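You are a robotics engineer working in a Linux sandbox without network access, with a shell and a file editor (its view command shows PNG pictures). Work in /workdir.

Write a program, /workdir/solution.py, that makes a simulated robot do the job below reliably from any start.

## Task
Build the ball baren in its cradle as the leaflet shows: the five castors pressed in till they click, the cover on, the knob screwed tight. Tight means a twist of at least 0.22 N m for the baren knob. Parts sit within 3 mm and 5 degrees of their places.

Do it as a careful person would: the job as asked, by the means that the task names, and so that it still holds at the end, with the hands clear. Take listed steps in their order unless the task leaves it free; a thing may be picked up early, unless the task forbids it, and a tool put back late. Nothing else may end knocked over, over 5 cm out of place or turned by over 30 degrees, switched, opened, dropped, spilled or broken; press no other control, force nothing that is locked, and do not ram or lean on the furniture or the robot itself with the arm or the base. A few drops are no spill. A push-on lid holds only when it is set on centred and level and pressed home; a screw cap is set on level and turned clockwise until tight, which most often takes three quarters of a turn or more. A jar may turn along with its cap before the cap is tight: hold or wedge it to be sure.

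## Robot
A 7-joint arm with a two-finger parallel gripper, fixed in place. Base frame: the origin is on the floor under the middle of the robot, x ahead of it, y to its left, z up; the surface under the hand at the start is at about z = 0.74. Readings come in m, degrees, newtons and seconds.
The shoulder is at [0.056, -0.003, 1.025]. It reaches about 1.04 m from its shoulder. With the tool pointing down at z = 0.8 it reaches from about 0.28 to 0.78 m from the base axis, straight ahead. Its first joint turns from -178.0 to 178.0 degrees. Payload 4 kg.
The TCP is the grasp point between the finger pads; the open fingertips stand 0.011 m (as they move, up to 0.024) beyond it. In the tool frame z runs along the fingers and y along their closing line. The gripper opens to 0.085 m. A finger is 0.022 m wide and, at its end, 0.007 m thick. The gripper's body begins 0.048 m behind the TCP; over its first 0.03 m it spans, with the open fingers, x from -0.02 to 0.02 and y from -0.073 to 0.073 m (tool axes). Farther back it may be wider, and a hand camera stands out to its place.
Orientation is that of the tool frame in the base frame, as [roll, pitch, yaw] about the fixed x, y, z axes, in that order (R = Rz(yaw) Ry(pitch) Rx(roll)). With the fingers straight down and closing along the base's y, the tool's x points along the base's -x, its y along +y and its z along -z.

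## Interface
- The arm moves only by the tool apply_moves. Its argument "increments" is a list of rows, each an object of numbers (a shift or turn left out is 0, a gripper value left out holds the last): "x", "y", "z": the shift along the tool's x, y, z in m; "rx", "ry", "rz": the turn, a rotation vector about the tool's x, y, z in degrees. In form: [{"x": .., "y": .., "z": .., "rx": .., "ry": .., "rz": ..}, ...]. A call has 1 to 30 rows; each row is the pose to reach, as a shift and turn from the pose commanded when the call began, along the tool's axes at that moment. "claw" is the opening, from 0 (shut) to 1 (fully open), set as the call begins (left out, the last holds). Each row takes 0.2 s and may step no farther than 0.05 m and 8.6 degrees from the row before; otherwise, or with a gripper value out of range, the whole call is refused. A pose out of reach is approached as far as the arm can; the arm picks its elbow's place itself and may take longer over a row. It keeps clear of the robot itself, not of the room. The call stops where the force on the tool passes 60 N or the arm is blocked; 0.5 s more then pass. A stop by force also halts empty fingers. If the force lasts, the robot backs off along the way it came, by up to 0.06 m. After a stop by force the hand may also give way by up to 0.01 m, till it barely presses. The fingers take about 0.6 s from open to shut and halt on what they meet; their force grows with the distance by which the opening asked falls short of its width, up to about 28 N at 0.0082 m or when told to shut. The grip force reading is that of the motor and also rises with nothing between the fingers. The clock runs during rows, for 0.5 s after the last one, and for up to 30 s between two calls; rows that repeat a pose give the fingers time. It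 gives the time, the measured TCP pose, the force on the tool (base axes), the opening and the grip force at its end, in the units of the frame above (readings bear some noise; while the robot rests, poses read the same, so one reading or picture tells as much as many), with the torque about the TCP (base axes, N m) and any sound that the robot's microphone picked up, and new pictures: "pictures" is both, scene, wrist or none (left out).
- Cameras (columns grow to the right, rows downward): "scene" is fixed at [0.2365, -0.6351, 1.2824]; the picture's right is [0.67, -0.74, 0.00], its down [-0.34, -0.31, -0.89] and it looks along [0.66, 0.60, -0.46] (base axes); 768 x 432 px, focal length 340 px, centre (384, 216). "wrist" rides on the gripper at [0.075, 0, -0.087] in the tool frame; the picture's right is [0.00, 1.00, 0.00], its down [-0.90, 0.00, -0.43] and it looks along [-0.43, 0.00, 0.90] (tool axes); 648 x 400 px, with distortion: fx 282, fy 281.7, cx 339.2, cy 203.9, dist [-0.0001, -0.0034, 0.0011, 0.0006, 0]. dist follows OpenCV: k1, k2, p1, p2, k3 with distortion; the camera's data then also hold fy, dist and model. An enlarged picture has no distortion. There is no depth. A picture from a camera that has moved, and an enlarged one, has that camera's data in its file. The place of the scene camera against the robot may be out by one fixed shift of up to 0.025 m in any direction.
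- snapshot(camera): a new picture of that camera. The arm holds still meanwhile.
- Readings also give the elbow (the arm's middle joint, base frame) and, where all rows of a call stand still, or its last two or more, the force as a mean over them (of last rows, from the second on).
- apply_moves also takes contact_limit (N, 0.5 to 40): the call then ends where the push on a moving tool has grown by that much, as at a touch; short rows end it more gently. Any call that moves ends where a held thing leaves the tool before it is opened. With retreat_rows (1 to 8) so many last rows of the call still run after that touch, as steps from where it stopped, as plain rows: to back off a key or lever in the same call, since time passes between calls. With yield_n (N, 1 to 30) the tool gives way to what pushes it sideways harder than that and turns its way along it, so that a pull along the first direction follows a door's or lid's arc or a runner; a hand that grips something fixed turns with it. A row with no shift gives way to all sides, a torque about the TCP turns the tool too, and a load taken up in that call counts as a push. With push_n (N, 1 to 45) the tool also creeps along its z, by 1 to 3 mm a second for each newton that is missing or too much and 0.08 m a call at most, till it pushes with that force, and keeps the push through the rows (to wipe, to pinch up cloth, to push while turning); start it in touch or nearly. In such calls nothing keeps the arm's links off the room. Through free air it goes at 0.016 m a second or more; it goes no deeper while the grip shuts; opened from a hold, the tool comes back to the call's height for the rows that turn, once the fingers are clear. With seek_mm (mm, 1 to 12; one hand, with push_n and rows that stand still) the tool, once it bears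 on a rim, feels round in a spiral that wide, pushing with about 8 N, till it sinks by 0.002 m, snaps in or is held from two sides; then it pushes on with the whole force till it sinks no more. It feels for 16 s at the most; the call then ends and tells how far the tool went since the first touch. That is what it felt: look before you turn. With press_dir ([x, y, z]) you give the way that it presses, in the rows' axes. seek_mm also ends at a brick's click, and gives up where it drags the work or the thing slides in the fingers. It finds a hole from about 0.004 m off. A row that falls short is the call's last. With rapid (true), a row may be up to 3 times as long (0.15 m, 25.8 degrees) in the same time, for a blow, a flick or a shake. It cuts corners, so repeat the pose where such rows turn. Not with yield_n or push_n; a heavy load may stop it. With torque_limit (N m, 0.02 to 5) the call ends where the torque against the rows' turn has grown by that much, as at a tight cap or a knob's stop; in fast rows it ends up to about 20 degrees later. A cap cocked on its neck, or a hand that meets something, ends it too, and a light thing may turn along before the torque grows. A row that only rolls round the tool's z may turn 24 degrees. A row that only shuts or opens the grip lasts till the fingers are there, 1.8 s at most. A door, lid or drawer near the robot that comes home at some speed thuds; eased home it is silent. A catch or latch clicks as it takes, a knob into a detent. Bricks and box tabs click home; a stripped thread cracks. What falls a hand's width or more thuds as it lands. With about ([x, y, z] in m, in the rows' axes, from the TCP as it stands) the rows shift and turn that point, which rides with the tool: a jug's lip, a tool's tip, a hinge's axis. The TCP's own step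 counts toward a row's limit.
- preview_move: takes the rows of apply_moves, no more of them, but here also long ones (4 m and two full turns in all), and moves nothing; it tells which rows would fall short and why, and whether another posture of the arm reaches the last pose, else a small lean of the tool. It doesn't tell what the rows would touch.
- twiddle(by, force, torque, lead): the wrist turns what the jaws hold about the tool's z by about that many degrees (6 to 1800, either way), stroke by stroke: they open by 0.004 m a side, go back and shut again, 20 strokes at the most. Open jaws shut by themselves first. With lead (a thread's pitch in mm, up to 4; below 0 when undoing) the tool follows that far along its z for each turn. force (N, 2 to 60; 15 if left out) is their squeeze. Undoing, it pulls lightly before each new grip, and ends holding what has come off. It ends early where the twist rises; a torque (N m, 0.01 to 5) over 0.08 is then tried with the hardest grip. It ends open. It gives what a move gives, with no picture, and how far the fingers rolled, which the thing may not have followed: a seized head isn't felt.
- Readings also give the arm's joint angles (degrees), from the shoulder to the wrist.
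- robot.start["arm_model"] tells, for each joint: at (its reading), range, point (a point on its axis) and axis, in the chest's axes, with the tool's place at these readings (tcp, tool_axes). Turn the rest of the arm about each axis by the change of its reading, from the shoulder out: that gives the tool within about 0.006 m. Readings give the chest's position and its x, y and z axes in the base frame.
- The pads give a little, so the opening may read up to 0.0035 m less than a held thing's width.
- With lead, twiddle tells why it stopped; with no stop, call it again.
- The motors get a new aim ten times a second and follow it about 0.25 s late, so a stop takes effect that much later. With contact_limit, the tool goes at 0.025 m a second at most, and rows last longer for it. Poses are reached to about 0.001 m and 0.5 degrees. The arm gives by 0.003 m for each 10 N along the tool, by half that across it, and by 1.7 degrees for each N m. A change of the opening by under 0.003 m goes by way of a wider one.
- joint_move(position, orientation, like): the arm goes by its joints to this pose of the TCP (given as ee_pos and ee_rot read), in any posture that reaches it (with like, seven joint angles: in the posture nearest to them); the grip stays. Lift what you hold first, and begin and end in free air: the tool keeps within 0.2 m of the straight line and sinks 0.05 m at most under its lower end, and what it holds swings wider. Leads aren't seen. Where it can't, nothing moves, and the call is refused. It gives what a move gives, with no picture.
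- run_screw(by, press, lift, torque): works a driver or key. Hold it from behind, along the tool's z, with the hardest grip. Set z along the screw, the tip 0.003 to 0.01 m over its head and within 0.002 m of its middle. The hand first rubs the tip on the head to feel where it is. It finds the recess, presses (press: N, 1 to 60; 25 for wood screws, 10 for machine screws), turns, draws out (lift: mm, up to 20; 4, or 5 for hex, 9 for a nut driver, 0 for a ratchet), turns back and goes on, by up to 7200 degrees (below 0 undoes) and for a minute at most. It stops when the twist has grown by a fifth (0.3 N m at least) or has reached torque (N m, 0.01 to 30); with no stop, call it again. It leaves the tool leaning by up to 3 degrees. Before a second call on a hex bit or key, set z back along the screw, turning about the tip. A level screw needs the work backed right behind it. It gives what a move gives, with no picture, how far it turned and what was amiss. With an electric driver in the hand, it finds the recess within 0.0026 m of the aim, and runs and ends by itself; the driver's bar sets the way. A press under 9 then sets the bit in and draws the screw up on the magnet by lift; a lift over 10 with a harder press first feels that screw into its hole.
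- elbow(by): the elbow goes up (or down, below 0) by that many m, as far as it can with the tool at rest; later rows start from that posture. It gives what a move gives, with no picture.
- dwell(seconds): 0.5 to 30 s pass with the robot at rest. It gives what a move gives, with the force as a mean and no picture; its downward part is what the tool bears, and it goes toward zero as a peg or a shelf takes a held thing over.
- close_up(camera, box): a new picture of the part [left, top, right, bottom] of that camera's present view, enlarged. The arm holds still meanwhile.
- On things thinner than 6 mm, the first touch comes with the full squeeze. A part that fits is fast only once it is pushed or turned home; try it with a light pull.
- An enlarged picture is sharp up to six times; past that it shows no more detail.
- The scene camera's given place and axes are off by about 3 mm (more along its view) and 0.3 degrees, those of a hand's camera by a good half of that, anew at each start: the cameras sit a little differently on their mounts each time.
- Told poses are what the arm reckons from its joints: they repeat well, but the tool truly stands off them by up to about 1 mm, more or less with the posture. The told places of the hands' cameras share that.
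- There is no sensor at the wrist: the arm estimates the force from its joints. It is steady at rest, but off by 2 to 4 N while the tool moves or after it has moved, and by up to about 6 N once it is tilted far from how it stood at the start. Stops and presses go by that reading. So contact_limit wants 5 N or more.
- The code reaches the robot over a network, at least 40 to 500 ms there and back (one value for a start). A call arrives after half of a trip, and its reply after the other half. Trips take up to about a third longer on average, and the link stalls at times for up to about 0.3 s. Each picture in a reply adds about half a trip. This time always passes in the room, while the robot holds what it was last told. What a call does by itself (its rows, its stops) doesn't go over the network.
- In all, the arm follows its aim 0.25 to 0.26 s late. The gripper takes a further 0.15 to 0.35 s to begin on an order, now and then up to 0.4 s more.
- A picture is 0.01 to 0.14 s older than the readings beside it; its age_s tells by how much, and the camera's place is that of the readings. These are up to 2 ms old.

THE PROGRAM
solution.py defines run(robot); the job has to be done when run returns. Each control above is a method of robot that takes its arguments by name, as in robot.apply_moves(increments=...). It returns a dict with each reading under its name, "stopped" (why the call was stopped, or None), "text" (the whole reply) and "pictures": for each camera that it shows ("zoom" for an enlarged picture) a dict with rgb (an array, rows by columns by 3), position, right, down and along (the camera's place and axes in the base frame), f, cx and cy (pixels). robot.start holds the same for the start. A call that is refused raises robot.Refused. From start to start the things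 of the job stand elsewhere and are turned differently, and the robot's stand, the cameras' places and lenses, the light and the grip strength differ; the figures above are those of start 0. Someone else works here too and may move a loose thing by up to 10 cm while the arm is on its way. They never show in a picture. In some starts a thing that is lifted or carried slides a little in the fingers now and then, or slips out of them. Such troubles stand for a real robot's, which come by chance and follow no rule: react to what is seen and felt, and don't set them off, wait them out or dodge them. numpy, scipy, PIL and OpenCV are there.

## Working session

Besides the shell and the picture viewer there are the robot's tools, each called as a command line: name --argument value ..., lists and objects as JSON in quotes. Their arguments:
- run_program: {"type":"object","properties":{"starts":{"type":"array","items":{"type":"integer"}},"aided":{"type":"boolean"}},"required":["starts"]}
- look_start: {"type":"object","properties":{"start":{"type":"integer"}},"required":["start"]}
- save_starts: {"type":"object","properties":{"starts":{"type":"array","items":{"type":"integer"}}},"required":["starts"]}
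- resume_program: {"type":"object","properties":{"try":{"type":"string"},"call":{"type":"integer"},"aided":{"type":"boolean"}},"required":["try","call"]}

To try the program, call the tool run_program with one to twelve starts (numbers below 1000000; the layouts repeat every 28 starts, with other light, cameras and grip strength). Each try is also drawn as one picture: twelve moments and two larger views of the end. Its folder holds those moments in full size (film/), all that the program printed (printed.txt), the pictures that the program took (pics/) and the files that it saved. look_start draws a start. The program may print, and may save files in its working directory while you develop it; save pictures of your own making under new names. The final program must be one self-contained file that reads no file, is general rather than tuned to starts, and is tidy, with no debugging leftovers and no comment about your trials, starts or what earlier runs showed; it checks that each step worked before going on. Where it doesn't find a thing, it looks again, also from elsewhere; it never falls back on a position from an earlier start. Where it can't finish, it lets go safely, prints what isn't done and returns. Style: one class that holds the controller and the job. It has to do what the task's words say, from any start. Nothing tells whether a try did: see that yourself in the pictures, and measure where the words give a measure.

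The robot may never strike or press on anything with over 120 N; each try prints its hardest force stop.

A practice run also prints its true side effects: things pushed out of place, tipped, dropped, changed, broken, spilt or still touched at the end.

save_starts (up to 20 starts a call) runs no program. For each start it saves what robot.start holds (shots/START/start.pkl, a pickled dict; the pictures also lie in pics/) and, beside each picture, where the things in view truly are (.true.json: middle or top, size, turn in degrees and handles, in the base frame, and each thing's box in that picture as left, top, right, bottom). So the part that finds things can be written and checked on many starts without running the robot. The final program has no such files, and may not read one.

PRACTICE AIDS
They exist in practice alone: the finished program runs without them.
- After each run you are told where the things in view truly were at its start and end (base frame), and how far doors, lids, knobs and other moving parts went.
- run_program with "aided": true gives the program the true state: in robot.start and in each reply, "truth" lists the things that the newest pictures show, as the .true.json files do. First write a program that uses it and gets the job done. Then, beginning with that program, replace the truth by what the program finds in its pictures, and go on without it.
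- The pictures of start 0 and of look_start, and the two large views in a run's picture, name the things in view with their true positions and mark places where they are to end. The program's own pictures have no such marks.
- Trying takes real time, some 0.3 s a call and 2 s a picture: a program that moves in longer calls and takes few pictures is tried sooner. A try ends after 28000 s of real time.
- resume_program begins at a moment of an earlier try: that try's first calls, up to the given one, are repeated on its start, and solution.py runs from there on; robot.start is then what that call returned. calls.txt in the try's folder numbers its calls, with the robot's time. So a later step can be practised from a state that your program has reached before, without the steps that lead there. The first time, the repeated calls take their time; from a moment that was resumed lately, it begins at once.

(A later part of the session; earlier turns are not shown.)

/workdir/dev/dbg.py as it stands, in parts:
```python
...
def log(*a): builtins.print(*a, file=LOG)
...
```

```bash
cd /workdir && cat > dev/lg.sh <<'E'
#!/bin/bash
# lg.sh run from to : compact log between call numbers
awk -v a=${2:-0} -v b=${3:-99999} '/^  [0-9]+ /{n=$1} n>=a && n<=b' /workdir/runs/$1/log.txt | grep -v "^> search" | grep -vE "^  [0-9]+ pic|^    (castor|knob|cover)" | sed -e 's/bulk\[[^]]*\] //' -e 's/stopped in row \([0-9]*\): the force[^|]*/STOP\1 /' -e 's/apply_m incre=//' -e 's/joints allow[^|]*//' -e 's/out of reach, approached as far as the arm can/REACH/' -e 's/; the commanded[^|]*//' | cut -c1-${W:-170}
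E
chmod +x dev/lg.sh; dev/lg.sh 014_start0 115 136; grep -E "^   (was|now|excess)|heard" runs/014_start0/log.txt | sed -e 's/bulk\[[^]]*\] //' -e 's/stopped in row \([0-9]*\): the force[^|]*/STOP\1 /' -e 's/apply_m incre=//' -e 's/j\[[^]]*\]//' | cut -c1-130; ls runs/014_start0/film | head -20
```

```text
  115 14 conta=8 t133.6 p[0.4571 -0.0976 0.7821] F[0 -1 1] Mz0.21 o0.0316 j[-5 37 13 113 -15 32 -2] 
  116 1 claw=0.0 t134.8 p[0.4571 -0.0975 0.7820] F[0 -0 1] Mz0.2 o0.024 j[-5 37 13 113 -15 32 -2] 
  117 3 t135.9 p[0.4561 -0.0976 0.8226] F[0 -1 -2] Mz0.11 o0.024 j[-3 32 15 112 -13 38 -4] 
> insert call 117
  119 10 t138.6 p[0.6346 -0.1018 0.8220] F[-0 0 1] Mz0.25 o0.024 j[-3 50 14 73 -12 59 -2] 
> examine_held call 119
   truth [0.633, -0.101, 0.793] 0 tool [-0.0017 -0.0003 0.0290]
   was castor c[-0.0005 0.0000 0.0206] a[-0.00 -0.00 -1.00] s0.00 
   now castor c[-0.0008 0.0000 0.0206] a[-0.01 0.00 -1.00] s0.00 tilt 0.3
  121 1 t140.3 p[0.6341 -0.1006 0.8109] F[0 -0 1] Mz0.07 o0.024 j[-3 50 13 74 -12 57 -1] 
  122 1 t141.2 p[0.6345 -0.1016 0.8118] F[0 1 0] Mz0.06 o0.024 j[-3 50 14 74 -12 58 -1] 
  123 1 t142.0 p[0.6340 -0.1010 0.8112] F[0 -1 -0] Mz0.08 o0.024 j[-4 50 13 74 -13 58 -1] 
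  124 1 t142.7 p[0.6347 -0.1013 0.8107] F[0 -1 -1] Mz0.11 o0.024 j[-3 50 14 74 -12 58 -1] 
  125 15 conta=7 t145.2 p[0.6349 -0.1008 0.8030] F[1 -1 2] Mz0.13 o0.024 j[-3 51 13 74 -12 57 -1] STOP9 
  126 1 push_=10 seek_=4 press=.. t148.1 p[0.6343 -0.1007 0.7921] F[1 0 2] Mz0.16 o0.024 j[-3 52 13 75 -12 55 -1] the tool went since the first touch: [-0.0007, 0.0, -0.0
  127 1 claw=0.35 t149.2 p[0.6343 -0.1006 0.7921] F[1 -0 1] Mz0.19 o0.0304 j[-3 52 13 75 -12 55 -1] 
  128 2 t150.2 p[0.6340 -0.1010 0.8223] F[0 -1 -0] Mz0.06 o0.0304 j[-3 49 13 74 -12 58 -2] 
  129 3 t151.3 p[0.6343 -0.1011 0.8621] F[-0 0 -1] Mz0.07 o0.0304 j[-3 46 14 71 -11 64 -2] 
> press    call 129
  130 1 claw=0.0 t152.5 p[0.6344 -0.1011 0.8621] F[-1 -0 -2] Mz0.07 o0.0 j[-3 46 14 71 -11 64 -2] 
  132 4 t153.9 p[0.6339 -0.1007 0.8234] F[-0 -2 1] Mz0.04 o0.0 j[-4 49 11 74 -9 58 7] 
  133 1 t154.6 p[0.6338 -0.1006 0.8233] F[0 -1 2] Mz0.03 o0.0 j[-4 49 11 74 -9 58 7] 
  134 1 t155.4 p[0.6331 -0.1015 0.8232] F[1 -0 1] Mz0.16 o0.0 j[-5 49 11 74 -10 58 7] 
  135 1 t156.2 p[0.6331 -0.1005 0.8239] F[0 -1 1] Mz0.14 o0.0 j[-4 49 11 74 -9 58 7] 
  136 1 t156.9 p[0.6331 -0.1005 0.8235] F[1 -1 -0] Mz0.13 o0.0 j[-4 49 11 74 -9 58 7] 
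   was castor c[-0.0005 0.0000 0.0206] a[-0.00 -0.00 -1.00] s0.00 
   now castor c[-0.0008 0.0000 0.0206] a[-0.01 0.00 -1.00] s0.00 tilt 0.3
  126 1 push_=10 seek_=4 press=.. t148.1 p[0.6343 -0.1007 0.7921] F[1 0 2] Mz0.16 o0.024  the tool went since the first touch: [-0
   excess -0.1
   was castor c[-0.0003 0.0000 0.0195] a[0.01 0.00 -1.00] s0.00 
   now castor c[0.0013 0.0000 0.0195] a[-0.00 -0.00 -1.00] s0.00 tilt 0.4
  156 14 conta=7 t191.4 p[0.6068 -0.1363 0.7919] F[-0 -1 2] Mz0.25 o0.024  heard: snap | STOP14 
   excess -0.1
   was castor c[0.0004 0.0000 0.0201] a[-0.00 0.00 -1.00] s0.00 
   now castor c[0.0021 0.0000 0.0201] a[-0.01 0.00 -1.00] s0.00 tilt 0.6
  188 15 conta=7 t239.1 p[0.6074 -0.0628 0.7917] F[0 -1 4] Mz0.22 o0.0236  heard: snap
   excess 0.1
   was castor c[0.0002 -0.0000 0.0203] a[0.13 0.00 -0.99] s0.00 
   now castor c[0.0010 0.0000 0.0203] a[0.13 -0.00 -0.99] s0.00 tilt 0.3
  238 14 conta=7 t309.0 p[0.5608 -0.0782 0.7913] F[-0 0 3] Mz0.17 o0.024  heard: snap
   excess -0.0
   was castor c[0.0005 0.0000 0.0202] a[0.50 0.00 -0.87] s0.00 
   now castor c[-0.0012 0.0000 0.0220] a[0.48 -0.00 -0.88] s0.00 tilt 1.1
  278 19 conta=6 t364.2 p[0.5650 -0.1224 0.8013] F[-0 0 2] Mz0.24 o0.0  heard: snap | STOP18 
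   excess -0.1
   was cover c[0.0001 0.0000 0.0192] a[0.01 -0.00 -1.00] s0.00 
   now cover c[0.0003 0.0000 0.0192] a[0.01 -0.00 -1.00] s0.00 tilt 0.1
   excess -0.0
00_0s.png
01_21s.png
02_52s.png
03_73s.png
04_100s.png
05_125s.png
06_161s.png
07_203s.png
08_256s.png
09_303s.png
10_377s.png
11_459s.png
```

View /workdir/runs/014_start0/film.png

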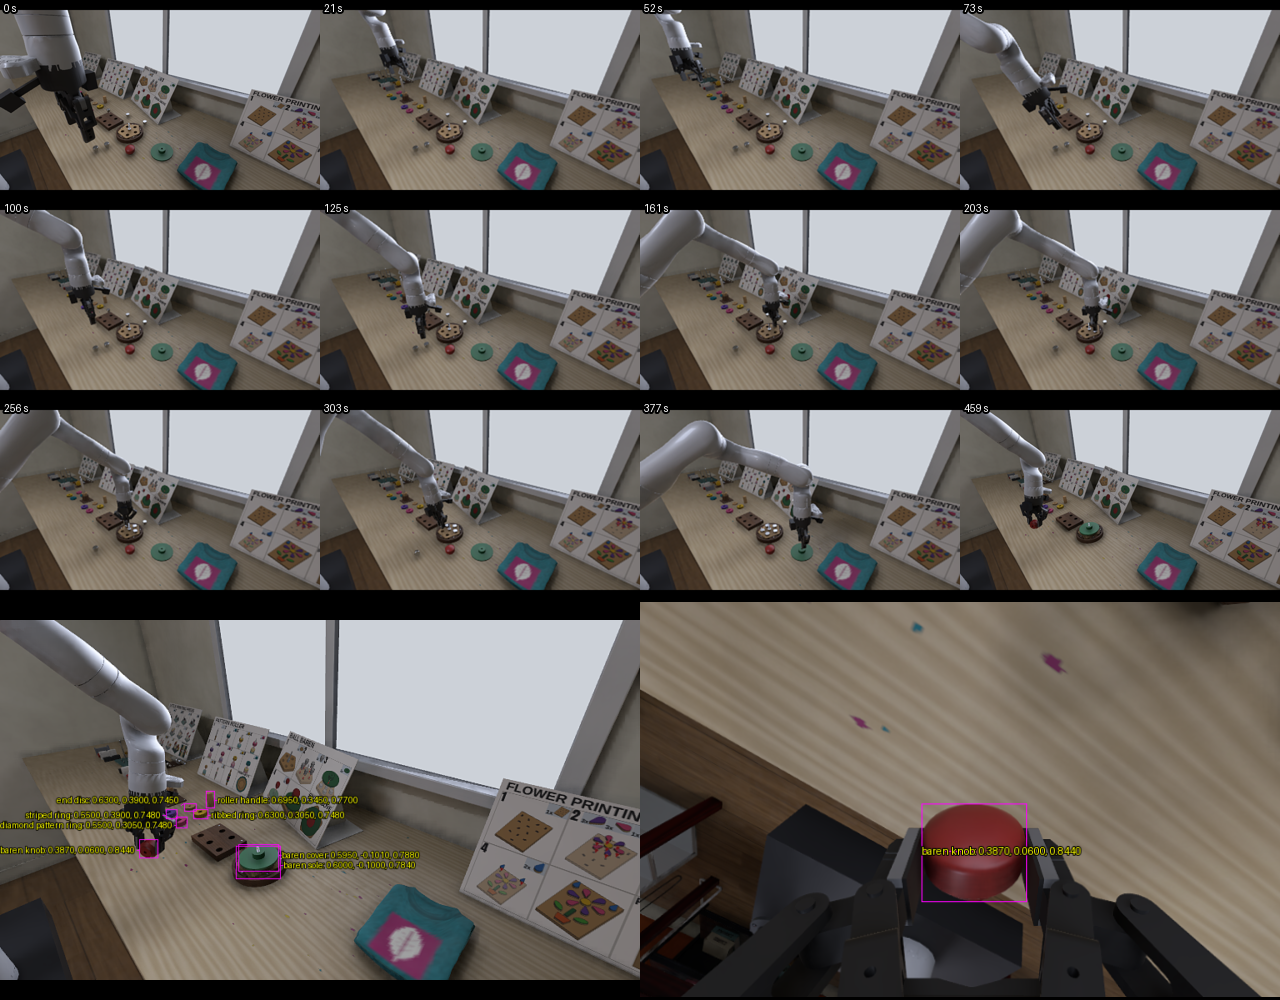

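```bash
cd /workdir && cat src/a_head.py src/b_geom.py
```

```text
"""Builds the ball baren: five castors clicked into the sole, the cover on, the knob tight."""
import contextlib
import itertools
from types import SimpleNamespace

import cv2
import numpy as np
from scipy import ndimage
from scipy.spatial.transform import Rotation

UP = np.array([0.0, 0.0, 1.0])
TABLE_Z = 0.74

# The arm, and a line of sight of the hand camera that passes the fingers (tool frame).
UPPER_ARM, FOREARM, HAND = 0.4208, 0.3143, 0.3095
STROKE = 0.085
GAZE = np.array([-0.14, 0.0, 0.99])

# The sole in its cradle; heights of what stands on it count from its top face.
SOLE_HEIGHT = 0.026
CRADLE_RADIUS = 0.075
HOLE_CIRCLE, HOLE_RADIUS = 0.038, 0.0093
STUD_RADIUS, STUD_HEIGHT = 0.005, 0.047
THREAD_PITCH_MM = 1.25
TIGHT = 0.38  # N m; leaves room for the error of the reading over the 0.22 that are asked

# The loose parts are turned bodies.
#   profile  (radius, height) from foot to top; height 0 is the middle of the gripped band
#   rests    the angles of the axis from the vertical at which one lies on a flat surface
#   hue      its colour against the table's (see hues), good to within spread
#   seat     the height of its middle when it is home
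#   entry    how far over its seat it comes free; caught: how far over it, it is guided
#   slant    how far the fingers may stand off its axis while it is fitted, in degrees
CASTOR = SimpleNamespace(
    name="castor", count=5, width=0.024, size=0.012, rests=(0, 74, 90, 180),
    hue=(-0.12, 0.21), spread=0.2, seat=0.0055, entry=0.016, caught=0.0085, slant=50,
    profile=0.001 * np.array([(0, -21.5), (1.85, -21.2), (3.5, -20.4), (4.8, -19.1),
                              (5.65, -17.5), (7.5, -17.5), (9, -16), (9, -5.5), (12, -5.5),
                              (12, 4.5), (11, 5.5), (0, 5.5)]))
COVER = SimpleNamespace(
    name="cover", count=1, width=0.034, size=0.054, rests=(0,),
    hue=(-0.68, -0.12), spread=0.4, seat=0.025, entry=0.036, caught=0.02, slant=20,
    profile=0.001 * np.array([(4.5, -14), (54, -14), (54, -8), (17, -8), (17, 8), (4.5, 8),
                              (4.5, -14)]))
KNOB = SimpleNamespace(
    name="knob", count=1, width=0.046, size=0.023, rests=(0, 90, 180),
    hue=(0.77, 0.17), spread=0.4, seat=0.05, entry=0.014, caught=0.0105, slant=7,
    profile=0.001 * np.array([(4, -17), (16, -17), (16, -10), (20, -10), (23, -7), (23, 8),
                              (22.6, 9), (21.6, 9.9), (12.5, 15.6), (0, 16)]))
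KINDS = (CASTOR, COVER, KNOB)

BLACK = 20  # added to pictures, so that the grain of dark places makes no contrast
MAP_HALF, MAP_CELL = 0.55, 0.002
OVERVIEW_Z = TABLE_Z + 0.31  # the hand is over everything on the table
HOVER = 0.07  # from so far over its grip the hand looks at a part
BITE = 0.004  # how far the fingertips reach past the middle of a part
HOPELESS = 10  # the effort from which on a pose isn't used
DETOUR = 7  # the effort of setting a part down to grip it anew
PATIENCE = 14  # setbacks in a row before giving up

# How far a fit may shift (m) and turn (rad) a part, along and about x, y and z.
RESTING = (0.02, 0.02, 0.00003, 0.002, 0.002, 0.5)
FREE = (0.02, 0.02, 0.01, 0.1, 0.1, 0.5)
GRIPPED = (0.002, 0.002, 0.00005, 0.002, 0.01, 0.002)
SLID = (0.002, 0.002, 0.004, 0.002, 0.2, 0.002)
def unit(v):
    return v / (np.linalg.norm(v, axis=-1, keepdims=True) + 1e-12)


def heading(angle):
    """The level unit vector(s) at that azimuth, in radians."""
    return np.stack([np.cos(angle), np.sin(angle), np.zeros_like(angle, float)], -1)


def turn(vector):
    return Rotation.from_rotvec(vector).as_matrix()


def swing(a, b):
    """The rotation vector of the shortest turn from direction a to direction b."""
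    across = np.cross(a, b)
    return unit(across) * np.arctan2(np.linalg.norm(across), a @ b)


def angle_between(a, b):
    return np.degrees(np.arccos(np.clip(np.sum(a * b, -1), -1, 1)))


def frame_about(z, towards):
    """Axes (as columns) with the given z and with x as near to `towards` as it can be."""
    y = np.cross(z, towards)
    if np.linalg.norm(y) < 1e-9:
        y = np.cross(z, np.eye(3)[np.argmin(np.abs(z))])
    y = unit(y)
    return np.column_stack([np.cross(y, z), y, z])


def pointing_down(azimuth, lean=0.0):
    """Tool axes with the camera's side at that azimuth and the fingers leant towards it."""
    return frame_about(-UP, heading(azimuth)) @ turn([0, lean, 0])


def project(view, points):
    local = (points - view.position) @ view.axes
    return local[..., :2] / np.maximum(local[..., 2:], 1e-4) * view.f + view.centre


def sample(view, points):
    """The picture's colours at a two-dimensional array of points; NaN outside of it."""
    return cv2.remap(view.image, project(view, points).astype(np.float32), None,
                     cv2.INTER_LINEAR, borderValue=(np.nan,) * 3)


def at_height(view, point, z):
    """Where the line of sight to the point is at the height z."""
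    ray = point - view.position
    return view.position + ray * (z - view.position[2]) / ray[..., 2:]


def rest_height(kind, axis):
    """How far the middle of a part is above its lowest point."""
    radius, height = kind.profile.T
    return np.max(radius * np.hypot(axis[0], axis[1]) - height * axis[2])


def waist(kind):
    """The profile height halfway up a part."""
    return (kind.profile[:, 1].min() + kind.profile[:, 1].max()) / 2


def bulk(part):
    return part.centre + waist(part.kind) * part.axis


def coincide(part, other):
    return part.kind is other.kind and np.linalg.norm((bulk(part) - bulk(other))[:2]) < part.kind.size


def outline(kind, centre, axis, eye):
    """Points and tangents of the creases and silhouettes that a part shows to the eye."""
    axes = frame_about(axis, eye - centre)
    local_eye = (eye - centre) @ axes
    corners = kind.profile
    size = kind.size
    spacing = size / 8
    sides = np.diff(corners, axis=0)
    along = unit(sides)
    normals = along[:, ::-1] * [1, -1]
    # A side faces the eye where gain * cos(azimuth) + bias is positive.
    gain = normals[:, 0] * local_eye[0] + 1e-12
    bias = normals[:, 1] * local_eye[2] - np.sum(normals * corners[:-1], 1)
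    rows = []
    for i, (radius, height) in enumerate(corners[:-1]):
        if i:
            a = np.linspace(0, 2 * np.pi, int(2 * np.pi * radius / spacing), endpoint=False)
            before, after = (gain[k] * np.cos(a) + bias[k] > 0 for k in (i - 1, i))
            shown = before | after if along[i - 1] @ along[i] < 0.85 else before != after
            rows += [(radius, height, b, 0, 0, 1) for b in a[shown]]
        if abs(bias[i]) < abs(gain[i]):
            a = np.arccos(-bias[i] / gain[i])
            count = max(1, round(np.linalg.norm(sides[i]) / spacing))
            rows += [(*(corners[i] + sides[i] * (k + 0.5) / count), b, *along[i], 0)
                     for k in range(count) for b in (a, -a)]
    radius, height, a, outward, upward, around = np.array(rows).T[..., None]
    spoke = heading(a[:, 0])
    points = radius * spoke + height * UP
    tangents = outward * spoke + upward * UP + around * np.cross(UP, spoke)
    rays = unit(local_eye - points)
    way = points[:, None] + rays[:, None] * size * np.geomspace(0.03, 2.5, 16)[:, None]
    skin = corners[:np.argmax(corners[:, 1]) + 1]
    girth = np.interp(way[..., 2], skin[:, 1], skin[:, 0], left=0, right=0)
    seen = ~np.any(np.hypot(way[..., 0], way[..., 1]) < girth - 0.005 * size, 1)
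    seen &= np.abs(np.sum(rays * tangents, 1)) < 0.93
    return centre + points[seen] @ axes.T, tangents[seen] @ axes.T


def seek_edges(view, points, tangents, span):
    """Looks across each contour point for an edge: gives the way, the distance and a weight."""
    across = unit(np.cross(points - view.position, tangents))
    pixel = np.linalg.norm(points.mean(0) - view.position) / view.f
    step = max(0.6 * pixel, span / 20)
    count, margin = int(max(span / step, 3)) + 1, 8
    offsets = step * np.arange(-count - margin, count + margin + 1)
    lines = points[:, None] + offsets[:, None] * across[:, None]
    colours = np.mean([sample(view, lines + k * 1.5 * pixel * tangents[:, None])
                       for k in range(-2, 3)], 0)
    change = np.nan_to_num(np.gradient(np.log(colours), axis=1)) * pixel / step
    # Only crisp edges count: shadows, wood grain and mirrored lights change softly.
    soft = ndimage.gaussian_filter1d(change, 3 * pixel / step, axis=1)
    slope = (np.linalg.norm(change, axis=2) - np.linalg.norm(soft, axis=2)).clip(0)
    slope, offsets = slope[:, margin:-margin], offsets[margin:-margin]
    left, middle, right = slope[:, :-2], slope[:, 1:-1], slope[:, 2:]
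    strength = middle ** 2 / (middle ** 2 + 0.007 ** 2) * (middle >= np.maximum(left, right))
    nearness = np.exp(-(offsets[1:-1] / offsets[-1]) ** 2)
    best = np.arange(len(points)), np.argmax(strength * nearness, 1)
    bend = np.maximum((2 * middle - left - right)[best], 1e-9)
    between = np.clip(0.5 * (right - left)[best] / bend, -0.5, 0.5)
    return across, offsets[1:-1][best[1]] + between * step, strength[best]


def robust_step(jacobian, distances, weights, scale, drift, sigma):
    """A least-squares step that discounts stray edges and keeps drift + step near zero."""
    step = np.zeros(jacobian.shape[1])
    stiffness = (scale / sigma) ** 2
    for _ in range(4):
        w = weights / (1 + ((distances - jacobian @ step) / scale) ** 2) ** 2
        step = np.linalg.solve(jacobian.T * w @ jacobian + np.diag(stiffness),
                               jacobian.T * w @ distances - stiffness * drift)
    return step


def fit_part(views, kind, centre, axis, sigma):
    """Draws a part's outline onto the nearest edges; score is the share of it that they bear out."""
    size = kind.size
    drift = np.zeros(6)
    for span in size * np.array([0.16, 0.12, 0.08, 0.06, 0.04, 0.04]):
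        jacobian, distances, weights = [], [], []
        for view in views:
            points, tangents = outline(kind, centre, axis, view.position)
            across, distance, weight = seek_edges(view, points, tangents, span)
            jacobian.append(np.hstack([across, np.cross(points - centre, across)]))
            distances.append(distance)
            weights.append(weight)
        jacobian, distances, weights = map(np.concatenate, (jacobian, distances, weights))
        step = robust_step(jacobian, distances, weights, span / 2, drift, np.array(sigma))
        drift += step
        centre, axis = centre + step[:3], turn(step[3:]) @ axis
    pixel = np.linalg.norm(centre - views[0].position) / views[0].f
    misses = (distances - jacobian @ step) / max(0.025 * size, 0.8 * pixel)
    support = weights * np.exp(-misses ** 2)
    return SimpleNamespace(kind=kind, centre=centre, axis=axis, score=np.mean(support),
                           evidence=np.sum(support - 0.45))


def best_fit(parts):
    return max(parts, key=lambda part: part.evidence)


def make_view(picture, mount):
    """A picture with its camera, corrected by mount: shift and turn in its own axes, lens scale."""
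    axes = np.column_stack([picture["right"], picture["down"], picture["along"]])
    # Contrasts are taken as ratios; the offset keeps the grain of dark places from counting.
    image = cv2.GaussianBlur(picture["rgb"].astype(np.float32), (0, 0), 0.7) + BLACK
    return SimpleNamespace(image=image, position=picture["position"] + axes @ mount[:3],
                           axes=axes @ turn(mount[3:6]), f=picture["f"] * (1 + mount[6]),
                           centre=np.array([picture["cx"], picture["cy"]]))
```

```bash
cd /workdir && cat src/g_job.py
```

```text
class BarenBuilder:
    """The controller and the job. A step that didn't work raises RuntimeError and is redone."""

    def __init__(self, robot):
        self.robot = robot
        self.held = None  # the part between the fingers, in the tool frame
        self.loose, self.fitted = [], []
        self.last_seen = {}
        self.sole = self.holes = self.table = self.table_colour = None
        self.mount = np.zeros(7)
        self.setbacks = 0
        self.random = np.random.default_rng(0)
        self.read(robot.start)
        joints = robot.start["arm_model"]["point"]
        self.shoulder = np.add(robot.start["chest position"], [*joints[0][:2], joints[1][2]])
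        self.camera = self.in_tool_frame(make_view(robot.start["pictures"]["wrist"], self.mount))

    # ---- Moving ----

    def read(self, reply):
        self.reply = reply
        self.position = np.array(reply["ee_pos"], float)
        self.axes = Rotation.from_euler("xyz", reply["ee_rot"], degrees=True).as_matrix()
        self.pose = self.position, self.axes

    def command(self, control, **arguments):
        """Runs a control, and notices if what the hand held is gone."""
        self.read(getattr(self.robot, control)(**arguments))
        if self.held and self.reply["opening"] < self.held.kind.width - 0.008:
            name, self.held = self.held.kind.name, None
            self.last_seen[name] = self.position
            raise RuntimeError(f"the {name} slipped out of the fingers")

    def rows(self, poses):
        steps = [[*(position - self.position) @ self.axes,
                  *Rotation.from_matrix(self.axes.T @ axes).as_rotvec(degrees=True)]
                 for position, axes in poses]
        return [dict(zip(("x", "y", "z", "rx", "ry", "rz"), map(float, step))) for step in steps]

    def follow(self, poses, **options):
        """Goes through the poses; False if something stopped the hand on the way."""
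        while poses:
            leg = straight(self.pose, poses[0], 0.048) + poses[1:22]
            self.command("apply_moves", increments=self.rows(leg), **options)
            if self.reply["stopped"]:
                return False
            if np.linalg.norm(self.position - leg[-1][0]) > 0.012:
                raise RuntimeError("the arm fell short of its aim")
            poses = poses[22:]
        return True

    def settle(self, position, axes):
        """A short, straight and exact move through free air."""
        for _ in range(4):
            if np.abs(self.position - position).max() < 3e-4 and np.abs(self.axes - axes).max() < 0.007:
                return
            if not self.follow(straight(self.pose, (position, axes), 0.02)):
                raise RuntimeError("the hand was stopped")

    def lower(self, depth, force, step=0.0015):
        """Goes down until the hand meets that force; True if it went all the way."""
        goal = self.position - depth * UP, self.axes
        return self.follow(straight(self.pose, goal, step), contact_limit=force)

    def lift(self, height):
        self.follow(straight(self.pose, (self.position + height * UP, self.axes), 0.02))

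    def set_fingers(self, opening):
        self.command("apply_moves", increments=[{"z": 0.0}], claw=float(opening / STROKE))

    def unwind(self):
        """Rises over everything and brings the arm into an easy posture."""
        self.lift(max(OVERVIEW_Z + 0.04 - self.position[2], 0))
        azimuth = self.azimuth(self.position)
        position = np.append((self.shoulder + 0.48 * heading(azimuth))[:2], OVERVIEW_Z + 0.05)
        axes = pointing_down(azimuth, 0.2)
        self.command("joint_move", position=position.tolist(),
                     orientation=Rotation.from_matrix(axes).as_euler("xyz", degrees=True).tolist(),
                     like=arm_posture((position - self.shoulder)[None], axes[None])[0][0].tolist())

    def route(self, goal):
        """Poses up from here, over what stands in the way, and down to the goal."""
        positions, axes = map(np.array, zip(*arc(self.shoulder, self.pose, goal)))
        body = hand_points(self.reply["opening"])
        if self.held:
            body = np.vstack([body, part_points(self.held)])
        blocked = np.full(len(positions), self.table is not None)
        while blocked.any():
            points = positions[blocked, None] + body @ axes[blocked].transpose(0, 2, 1)
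            gaps = np.min([points[..., 2] - TABLE_Z - 0.025, *self.gaps(points)], (0, 2))
            blocked[blocked] = (gaps < 0.014) & (positions[blocked, 2] < OVERVIEW_Z)
            positions[blocked, 2] += 0.006
        z = ndimage.maximum_filter1d(positions[:, 2], 3)
        positions[:, 2] = np.minimum(np.maximum.accumulate(z), np.maximum.accumulate(z[::-1])[::-1])
        corners = [self.pose, *zip(positions, axes), goal]
        return [pose for a, b in zip(corners, corners[1:]) for pose in straight(a, b, 0.04)]

    def reaches(self, poses):
        picked = np.unique(np.linspace(0, len(poses) - 2, 29).round().astype(int))
        rows = self.rows([poses[i] for i in picked] + poses[-1:])
        return "short" not in self.robot.preview_move(increments=rows)["text"]

    def approach(self, choices, hover=0.0):
        """Goes over the easiest of the (effort, position, axes) that the arm reaches; gives it."""
        # After a setback, chance has a say, so that the same thing isn't tried over and over.
        chance = 0.3 * min(self.setbacks, 5)
        choices = sorted(choices, key=lambda choice: choice[0] + chance * self.random.random())
        if not choices:
            raise RuntimeError("there is no room for the hand")
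        if abs(self.reply["joint angles"][2]) > 35:
            self.command("elbow", by=0.2)
        for unwound in (False, True):
            if unwound:
                self.unwind()
            for _, position, axes in choices[:4] + choices[4:44:4]:
                poses = self.route((position + hover * UP, axes))
                if self.reaches(poses + [(position, axes)]):
                    if not self.follow(poses):
                        raise RuntimeError("the hand was stopped on its way")
                    return position, axes
        raise RuntimeError("the arm doesn't reach there")

    # ---- Room for the hand ----

    def azimuth(self, point):
        return np.arctan2(point[1] - self.shoulder[1], point[0] - self.shoulder[0])

    def gaps(self, points, ignore=None):
        """For each thing on the table, about how far the points are from it."""
        height = points[..., 2] - TABLE_Z
        yield np.maximum(map_value(self.table, self.table.to_low, points), height - 0.021)
        # What isn't known is taken to rise steeply from its edge, like a leaflet that stands.
        to_tall = map_value(self.table, self.table.to_tall, points)
        yield np.maximum(np.maximum(to_tall, height - 0.27), (height - 0.03 + 2.8 * to_tall) / 3)
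        x, y, z = np.moveaxis(points - self.sole, -1, 0)
        yield np.maximum(np.hypot(x, y) - CRADLE_RADIUS, z)
        yield np.maximum(np.hypot(x, y) - STUD_RADIUS, z - STUD_HEIGHT)
        yield from (part_gaps(part, points) for part in self.loose + self.fitted
                    if part is not ignore)

    def rate(self, positions, axes, opening, extra=0.0, ignore=None, hover=HOVER):
        """The poses as (effort, position, axes); effort counts the arm's limits and tight spots."""
        efforts = extra + (angle_between(axes[:, :, 2], -UP) / 50) ** 2 + np.max(
            [arm_strain(positions + z * UP - self.shoulder, axes) for z in (0, hover)], 0)
        usable = (efforts < HOPELESS) & (axes[:, 2, 2] < -0.45)
        efforts, positions, axes = efforts[usable], positions[usable], axes[usable]
        if self.table and usable.any():
            body = hand_points(opening)
            margins = 0.05 * np.linalg.norm(body[:, ::2] - [0, fingertip(opening)], axis=1) - 0.0006
            points = positions[:, None] + body @ axes.transpose(0, 2, 1)
            for gaps in (points[..., 2] - TABLE_Z, *self.gaps(points, ignore)):
                slack = np.min(gaps - margins, 1)
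                efforts += 0.8 * np.maximum(1 - slack / 0.01, 0) ** 2 + 4000 * np.maximum(-slack, 0)
            overhang = -map_value(self.table, self.table.to_tall, points).min(1)
            efforts += np.clip(overhang / 0.05, 0, 1)
        return [way for way in zip(efforts, positions, axes) if way[0] < HOPELESS]

    # ---- Looking ----

    def in_tool_frame(self, view):
        return SimpleNamespace(image=view.image, f=view.f, centre=view.centre,
                               position=(view.position - self.position) @ self.axes,
                               axes=self.axes.T @ view.axes)

    def picture(self, point, half):
        """An enlarged picture from the hand that shows at least `half` to all sides of a point."""
        local = (point - self.position) @ self.axes
        whole = np.array(self.camera.image.shape[1::-1])
        depth = (local - self.camera.position) @ self.camera.axes[:, 2]
        size = whole * np.clip(2 * half * self.camera.f / depth / whole[1], 1 / 6, 1)
        corner = np.clip(project(self.camera, local) - size / 2, 0, whole - size)
        box = [round(float(value)) for value in (*corner, *corner + size)]
        return self.robot.close_up(camera="wrist", box=box)["pictures"]["zoom"]

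    def view(self, point, half):
        return make_view(self.picture(point, half), self.mount)

    def look_at(self, point, z=OVERVIEW_Z, twist=0, lean=10):
        """Brings the open hand to the height z, with its camera looking at the point."""
        if self.reply["opening"] < STROKE - 0.005:
            self.set_fingers(STROKE)
        leans = np.arange(0, 50, 5)
        side = self.azimuth(point) + np.radians(twist)
        axes = np.array([pointing_down(side, angle) for angle in np.radians(leans)])
        positions, gazes = point - axes @ self.camera.position, axes @ GAZE
        positions += gazes * (z - positions[:, 2:]) / gazes[:, 2:]
        # With the upper arm near upright the elbow wanders off.
        upright = np.maximum(15 - arm_posture(positions - self.shoulder, axes)[0][:, 1], 0) / 10
        self.approach(self.rate(positions, axes, STROKE, ((leans - lean) / 20) ** 2 + upright, hover=0))

    def find_sole(self):
        """Looks round for the five holes; gives their rough phase and a nearer picture."""
        start = self.azimuth(self.position)
        azimuths = sorted(np.radians(np.arange(-120, 121, 30)), key=lambda a: abs(a - start / 4))
        for radius, azimuth in itertools.product((0.57, 0.45, 0.7), azimuths):
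            point = np.append((self.shoulder + radius * heading(azimuth))[:2], TABLE_Z + SOLE_HEIGHT)
            self.look_at(point, OVERVIEW_Z + 0.05)
            contrast, centre, _ = spot_sole(self.view(point, 0.33), point, 0.45, 0.002)
            if contrast > 0.1:
                self.look_at(centre)
                picture = self.picture(centre, 0.07)
                contrast, self.sole, phase = spot_sole(make_view(picture, self.mount), centre, 0.09, 0.001)
                if contrast > 0.25:
                    return phase, picture
        raise RuntimeError("the sole is nowhere to be seen")

    def places_to_search(self, again=False):
        """Points on the table whose overviews cover what the arm reaches round the cradle."""
        rings = [(0.58, (0, 18, 36)), (0.76, (28, 14, 0, -14, -28)), (0.58, (-18, -36)),
                 (0.4, (-42, -14, 14, 42))]
        if again:
            rings = [(0.33, (-50, -17, 17, 50)), (0.49, range(55, -56, -22)),
                     (0.67, range(-45, 46, 18)), (0.85, range(35, -36, -14))]
        foot = np.append(self.shoulder[:2], TABLE_Z)
        return [foot + radius * heading(self.azimuth(self.sole) + np.radians(angle))
                for radius, angles in rings for angle in angles]

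    def survey(self):
        """Finds the sole, checks the camera against it, maps the table and finds the parts."""
        phase, first = self.find_sole()
        overviews = []
        for point in self.places_to_search():
            self.look_at(point)
            overviews.append(self.picture(point, 0.15))
        self.chart(overviews)
        pictures = [first]
        for twist, lean in ((85, 0), (0, 35), (-85, 0)):
            self.look_at(self.sole, self.sole[2] + 0.11, twist, lean)
            pictures.append(self.picture(self.sole, 0.062))
        sole, phase, mount, score = fit_sole(pictures, self.sole, phase)
        if score < 0.5:
            raise RuntimeError("the pictures of the sole don't agree")
        self.sole, self.mount = sole, mount
        views = self.chart(overviews)
        self.holes = hole_places(sole, phase)
        for kind in reversed(KINDS):
            self.follow_up(views, kind)

    def chart(self, overviews):
        views = [make_view(picture, self.mount) for picture in overviews]
        ring = self.sole - SOLE_HEIGHT * UP + (CRADLE_RADIUS + 0.03) * heading(np.arange(0, 6.28, 0.02))
        self.table_colour = np.nanmedian([sample(view, ring[None]) for view in views], (0, 1, 2))
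        self.table = map_table(views, self.sole, self.table_colour)
        clear_from_map(self.table, self.sole, CRADLE_RADIUS + 0.002)
        return views

    def floors(self, view, spot):
        """The heights on which a part on the sight line to spot might rest."""
        yield TABLE_Z
        if map_value(self.table, self.table.to_low, at_height(view, spot, TABLE_Z + 0.035)) < 0.003:
            yield TABLE_Z + 0.02
        for z in self.sole[2] + np.array([-0.008, 0.015]):
            if np.linalg.norm((at_height(view, spot, z + 0.015) - self.sole)[:2]) < CRADLE_RADIUS + 0.003:
                yield z

    def hints(self, view, kind):
        """What looks like a loose part of that kind in an overview."""
        known = [bulk(part) for part in self.loose + self.fitted if part.kind is kind]
        if kind is CASTOR:
            known += [self.sole + z * UP for z in np.linspace(0.005, STUD_HEIGHT, 4)]
        ring = (kind.size + 0.015) * heading(np.arange(12) * np.pi / 6)
        for spot in tinted_spots(view, kind, self.table_colour):
            around = at_height(view, spot, TABLE_Z + 0.01) + ring
            if np.mean(map_value(self.table, self.table.to_tall, around)) < 0.004:
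                continue  # a print on the leaflet, or the like
            if all(np.linalg.norm(at_height(view, spot, p[2]) - p) > kind.size for p in known):
                yield best_fit(match_part(view, kind, spot, floor, kind.rests, RESTING)
                               for floor in self.floors(view, spot))

    def follow_up(self, views, kind):
        """Has a nearer look at the hints in overviews, best first, till no part is missing."""
        visited = []
        for hint in sorted((hint for view in views for hint in self.hints(view, kind)),
                           key=lambda hint: -hint.score):
            if hint.score < 0.3 or len(self.loose_ones(kind)) >= self.lacking(kind):
< truncated lines 278-293 >
...part)
        clear_from_map(self.table, bulk(part), part.kind.size + 0.001)

    def forget(self, *parts):
        for part in parts:
            self.loose = [other for other in self.loose if other is not part]
            self.last_seen[part.kind.name] = part.centre

    def search(self, kind):
        """Looks for missing parts: where one was last seen, then all over, then from elsewhere."""
        near = np.append(self.last_seen.get(kind.name, self.sole)[:2], TABLE_Z)
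        places = sorted(self.places_to_search(), key=lambda point: np.linalg.norm(point - near))
        for point in [near, *places, *self.places_to_search(again=True)]:
            if len(self.loose_ones(kind)) >= self.lacking(kind):
                return
            self.look_at(point)
            self.follow_up([self.view(point, 0.15)], kind)
        if not self.loose_ones(kind):
            self.setbacks += PATIENCE // 3
            raise RuntimeError(f"no {kind.name} is to be seen")

    def examine(self, part):
        """Measures a part anew from over it."""
        kind, spot = part.kind, bulk(part)
        self.forget(part)
        view = self.view(spot, 0.02 + 1.4 * kind.size)
        for tilts in (kind.rests, range(15, max(kind.rests[-1], 46), 15)):
            seen = best_fit(match_part(view, kind, spot, floor, tilts, FREE)
                            for floor in self.floors(view, spot))
            part = seen if tilts is kind.rests else best_fit([part, seen])
            if part.score > 0.65:
                break
        if part.score < 0.55 or any(coincide(part, other) for other in self.fitted):
            raise RuntimeError(f"the {kind.name} isn't where it was")
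        tilt = angle_between(part.axis, UP)
        rest = min(kind.rests, key=lambda angle: abs(angle - tilt))
        axis = turn(unit(swing(UP, part.axis)) * np.radians(rest)) @ UP
        z = TABLE_Z + rest_height(kind, axis)
        resting = fit_part([view], kind, at_height(view, part.centre, z), axis, RESTING)
        if abs(part.centre[2] - z) < 0.005 and resting.score > part.score - 0.15:
            part = resting
        else:
            # It lies on something else, so its height takes a second picture.
            self.look_at(part.centre, self.position[2] + 0.02, lean=40)
            part = fit_part([view, self.view(spot, 0.02 + 1.4 * kind.size)], kind,
                            part.centre, part.axis, FREE)
        self.remember(part)
        return part

    def examine_held(self):
        """Measures how the part now lies between the fingers."""
        held = self.held
        view = self.in_tool_frame(self.view(self.position + self.axes @ bulk(held),
                                            0.014 + 1.2 * held.kind.size))
        part = fit_part([view], held.kind, held.centre, held.axis, GRIPPED)
        slid = best_fit(fit_part([view], held.kind, held.centre - slide * self.axes[2],
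                                 turn([0, swivel, 0]) @ held.axis, SLID)
                        for slide in np.arange(-0.002, 0.011, 0.002)
                        for swivel in np.radians([-24, -12, 0, 12, 24]))
        if slid.score > part.score + 0.1:
            part = slid
        if part.score > 0.35:
            held.centre, held.axis = part.centre * [1, 0, 1], unit(part.axis * [1, 0, 1])

    # ---- Choosing grips ----

    def seats(self, kind):
        """Where the middle of the next part of that kind may go."""
        places = (self.holes if kind is CASTOR else self.sole[None]) + kind.seat * UP
        return [place for place in places if not any(
            np.allclose(place, part.centre) for part in self.fitted)]

    def seat_under(self, kind, centre):
        return min(self.seats(kind), key=lambda seat: np.linalg.norm(seat - centre))

    def ways_to_fit(self, grip):
        kind, ways = grip.kind, []
        for seat in self.seats(kind) if angle_between(grip.axis, -UP) <= kind.slant else []:
            positions, axes, _ = poses_round(grip, seat, UP, self.sole[2])
            # The near holes suit any grip, so they are kept for last.
            nearness = 0.5 - (seat - self.sole) @ heading(self.azimuth(self.sole)) / (2 * HOLE_CIRCLE)
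            ways += self.rate(positions, axes, kind.width + 0.006, 0.5 * nearness)
        return ways

    def grips(self, kind):
        """All grips, with the effort to fit a part held so; a detour by the table caps it."""
        grips = [make_grip(kind, slant, offset) for slant in np.arange(-180, 180, 7.5)
                 for offset in (-0.006, 0, 0.006) if kind is not COVER or abs(slant) <= kind.slant]
        return [(grip, min(least(self.ways_to_fit(grip)), DETOUR) + abs(grip.centre[0]) / 0.005)
                for grip in grips]

    def ways_to_pick(self, part, grips):
        ways = []
        for grip, afterwards in grips:
            positions, axes, raised = poses_round(grip, part.centre, part.axis, TABLE_Z)
            now = self.rate(positions, axes, part.kind.width + 0.008, (raised / 0.0015) ** 2, part)
            ways += [((effort + afterwards) / 2, *pose) for effort, *pose in now]
        return ways

    # ---- Handling ----

    def pick(self, kind):
        """Grips the loose part that is easiest to fit."""
        grips = self.grips(kind)
        ways, part = min(((self.ways_to_pick(part, grips), part) for part in self.loose_ones(kind)),
                         key=lambda plan: least(plan[0]))
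        if not ways:
            self.look_at(part.centre, TABLE_Z + 0.2)
            part = self.examine(part)
            ways = self.ways_to_pick(part, grips)
        self.set_fingers(STROKE)
        position, axes = self.approach(ways, HOVER)
        seen = self.examine(part)
        if np.linalg.norm(seen.centre - part.centre) > 0.004 or angle_between(seen.axis, part.axis) > 8:
            raise RuntimeError(f"the {kind.name} lies otherwise than was thought")
        correction = turn(swing(part.axis, seen.axis))
        position, axes = seen.centre + correction @ (position - part.centre), correction @ axes
        self.set_fingers(kind.width + 0.008)
        self.settle(position + 0.04 * UP, axes)
        if not self.lower(self.position[2] - position[2], 8, 0.003) and self.position[2] > position[2] + 0.002:
            raise RuntimeError(f"the fingers met something on their way to the {kind.name}")
        centre, axis = (seen.centre - self.position) @ self.axes, seen.axis @ self.axes
        self.set_fingers(0)
        self.forget(seen)
        if not -0.004 < self.reply["opening"] - kind.width < 0.002:
            self.set_fingers(kind.width + 0.008)
            raise RuntimeError(f"the fingers didn't get the {kind.name} squarely")
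        self.held = SimpleNamespace(kind=kind, centre=centre * [1, 0, 1], axis=unit(axis * [1, 0, 1]))
        self.lift(0.04)

    def held_place(self):
        return self.position + self.axes @ self.held.centre

    def let_go(self):
        """Opens the fingers and draws them off upward; gives the part as it was left."""
        part = SimpleNamespace(kind=self.held.kind, centre=self.held_place(),
                               axis=self.axes @ self.held.axis, score=1.0)
        self.held = None
        self.remember(part)
        self.set_fingers(part.kind.width + 0.006)
        self.lift(0.03)
        return part

    def set_down(self):
        """Puts the held part on a free spot, lying so that the next grip suits better."""
        kind = self.held.kind
        spots = self.table.points[::10, ::10].reshape(-1, 3)
        spots = spots[np.abs(np.linalg.norm((spots - self.shoulder)[:, :2], axis=1) - 0.48) < 0.09]
        room = np.minimum(np.min(list(self.gaps(spots + 0.003 * UP)), 0), 0.12)
        spot = spots[np.argmax(room - 0.15 * np.linalg.norm(spots - self.sole, axis=1))]
        grips, ways = self.grips(kind), []
        for axis in tilted_axes(np.minimum(kind.rests, TOPPLING), 12):
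            part = SimpleNamespace(kind=kind, axis=axis, centre=spot + rest_height(kind, axis) * UP)
            positions, axes, raised = poses_round(self.held, part.centre, axis, TABLE_Z)
            now = self.rate(positions, axes, kind.width + 0.006, (raised / 0.003) ** 2)
            if now:
                later = least(self.ways_to_pick(part, grips)) + angle_between(axis, UP) / 180
                ways += [(effort / 2 + later, *pose) for effort, *pose in now]
        position, _ = self.approach(ways, 0.025)
        self.lower(self.position[2] - position[2] + 0.001, 5)
        self.let_go()

    def insert(self):
        """Sets the held part into its hole or onto the stud; False if the grip doesn't suit."""
        kind = self.held.kind
        ways = self.ways_to_fit(self.held)
        if least(ways) > DETOUR + 1:
            return False
        position, axes = self.approach(ways, kind.entry + 0.014)
        seat = self.seat_under(kind, position + axes @ self.held.centre)
        self.examine_held()
        axes = turn(swing(axes @ self.held.axis, UP)) @ axes
        position = seat - axes @ self.held.centre
        raised = poses_round(self.held, seat, UP, self.sole[2])[2][0]
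        if (angle_between(self.held.axis, -UP) > kind.slant + 3 or raised > kind.caught - 0.001 
                or not self.rate((position + raised * UP)[None], axes[None], kind.width + 0.006)):
            return False
        self.settle(position + (kind.entry + 0.003) * UP, axes)
        self.lower(kind.entry + 0.005 - raised, 7)
        if self.held_place()[2] - seat[2] > kind.caught:
            self.command("apply_moves", increments=[{"z": 0.0}], push_n=10, seek_mm=4,
                         press_dir=(-self.axes[2]).tolist())
        if self.held_place()[2] - seat[2] > kind.caught:
            raise RuntimeError(f"the {kind.name} didn't go in")
        if kind is KNOB:
            pivot = self.held_place()
            self.follow([(pivot + spin @ (self.position - pivot), spin @ self.axes)
                         for spin in turn(np.radians(np.arange(6, 127, 6))[:, None] * -UP)],
                        torque_limit=0.4)
        self.let_go()
        return True

    def press(self, point, slack, force, side=None):
        """Presses on a point with shut fingers, from `slack` over it; checks that it is there."""
        self.set_fingers(0)
        sides = np.radians(np.arange(0, 360, 10)) if side is None else [side]
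        axes = np.array([pointing_down(angle) for angle in sides])
        positions = np.tile(point + (fingertip(0) + 0.002) * UP, (len(axes), 1))
        position, axes = self.approach(self.rate(positions, axes, 0, hover=slack), slack)
        self.settle(position + slack * UP, axes)
        if not self.lower(slack + 0.008, 6) and self.position[2] - position[2] < slack - 0.008:
            self.lower(slack, force)
        excess = self.position[2] - fingertip(0) - point[2]
        if abs(excess) > 0.0025:
            raise RuntimeError(f"the part was felt {1000 * excess:.0f} mm off its height")

    def screw_tight(self, knob, seat):
        """Runs the knob down its thread, then tightens it by small steps to a measured twist."""
        self.set_fingers(KNOB.width + 0.012)
        band = fingertip(KNOB.width) - BITE
        position = np.append(seat[:2], knob.centre[2] + band)
        axes = pointing_down(self.azimuth(seat) + 0.5)
        self.approach([(0, position, axes)], 0.03)
        self.settle(position + 0.03 * UP, axes)
        if not self.lower(0.03, 8, 0.003):
            raise RuntimeError("the fingers didn't get round the knob")
        while not self.reply["stopped"]:
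            if self.position[2] - band < seat[2] - 0.004:
                raise RuntimeError("the knob turns without getting tight")
            self.command("twiddle", by=720, force=20, torque=0.3, lead=THREAD_PITCH_MM)
        self.set_fingers(0)
        slack = self.reply["moment"][2]
        for _ in range(40):
            self.command("apply_moves", increments=[{"rz": 1.0}])
            twist = self.reply["moment"][2]
            if twist - slack > TIGHT:
                break
        self.set_fingers(KNOB.width + 0.012)
        twist -= self.reply["moment"][2]
        self.lift(0.04)
        if twist < TIGHT - 0.08:
            raise RuntimeError(f"the knob took only {twist:.2f} N m")

    def fasten(self, part, seat):
        """Brings a part that stands at its place home, and feels that it is."""
        kind = part.kind
        self.forget(part)
        top = seat + kind.profile[:, 1].max() * UP
        if kind is CASTOR:
            self.press(top, 0.02, 14)
        elif kind is COVER:
            side = self.azimuth(seat)
            self.press(seat - 0.008 * UP - 0.035 * heading(side), 0.02, 5, side)
        else:
            self.screw_tight(part, seat)
            self.press(top, 0.012, 5)
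        self.lift(0.03)
        self.fitted.append(SimpleNamespace(kind=kind, centre=seat, axis=UP))
        self.setbacks = 0

    # ---- The job ----

    def advance(self, kind):
        """One step on: fastens a part that stands at its place, or else brings one there."""
        self.search(kind)
        for part in self.loose_ones(kind):
            seat = self.seat_under(kind, part.centre)
            if np.linalg.norm((part.centre - seat)[:2]) < 0.005 and angle_between(part.axis, UP) < 12:
                self.fasten(part, seat)
                return
        self.pick(kind)
        if not self.insert():
            raise RuntimeError(f"the {kind.name} needs another grip")

    def free_hand(self):
        """Gets the hand empty and up, out of whatever it was doing."""
        if self.position[2] < TABLE_Z + 0.13:
            self.lift(0.04)
        if self.held:
            self.set_down()

    def build(self):
        while self.setbacks < PATIENCE and self.lacking(KNOB):
            try:
                if self.setbacks:
                    self.free_hand()
                if self.holes is None:
                    self.survey()
                self.advance(next(kind for kind in KINDS if self.lacking(kind)))
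            except (RuntimeError, self.robot.Refused) as trouble:
                self.setbacks += 1
                print(f"Trying again: {trouble}.")
        self.withdraw()
        undone = [f"{self.lacking(kind)} {kind.name}(s)" for kind in KINDS if self.lacking(kind)]
        print(f"Not done, still to be fitted: {', '.join(undone)}." if undone
              else "The baren is built and its knob is tight.")

    def withdraw(self):
        """Leaves what the hand still holds on what is under it, and takes the hand away."""
        try:
            if self.held:
                self.lower(self.position[2] - TABLE_Z, 6, 0.003)
                self.let_go()
            self.lift(0.05)
            if self.sole is not None:
                self.look_at(self.sole)
        except (RuntimeError, self.robot.Refused) as trouble:
            print(f"The hand stays where it is: {trouble}.")


def run(robot):
    BarenBuilder(robot).build()
```

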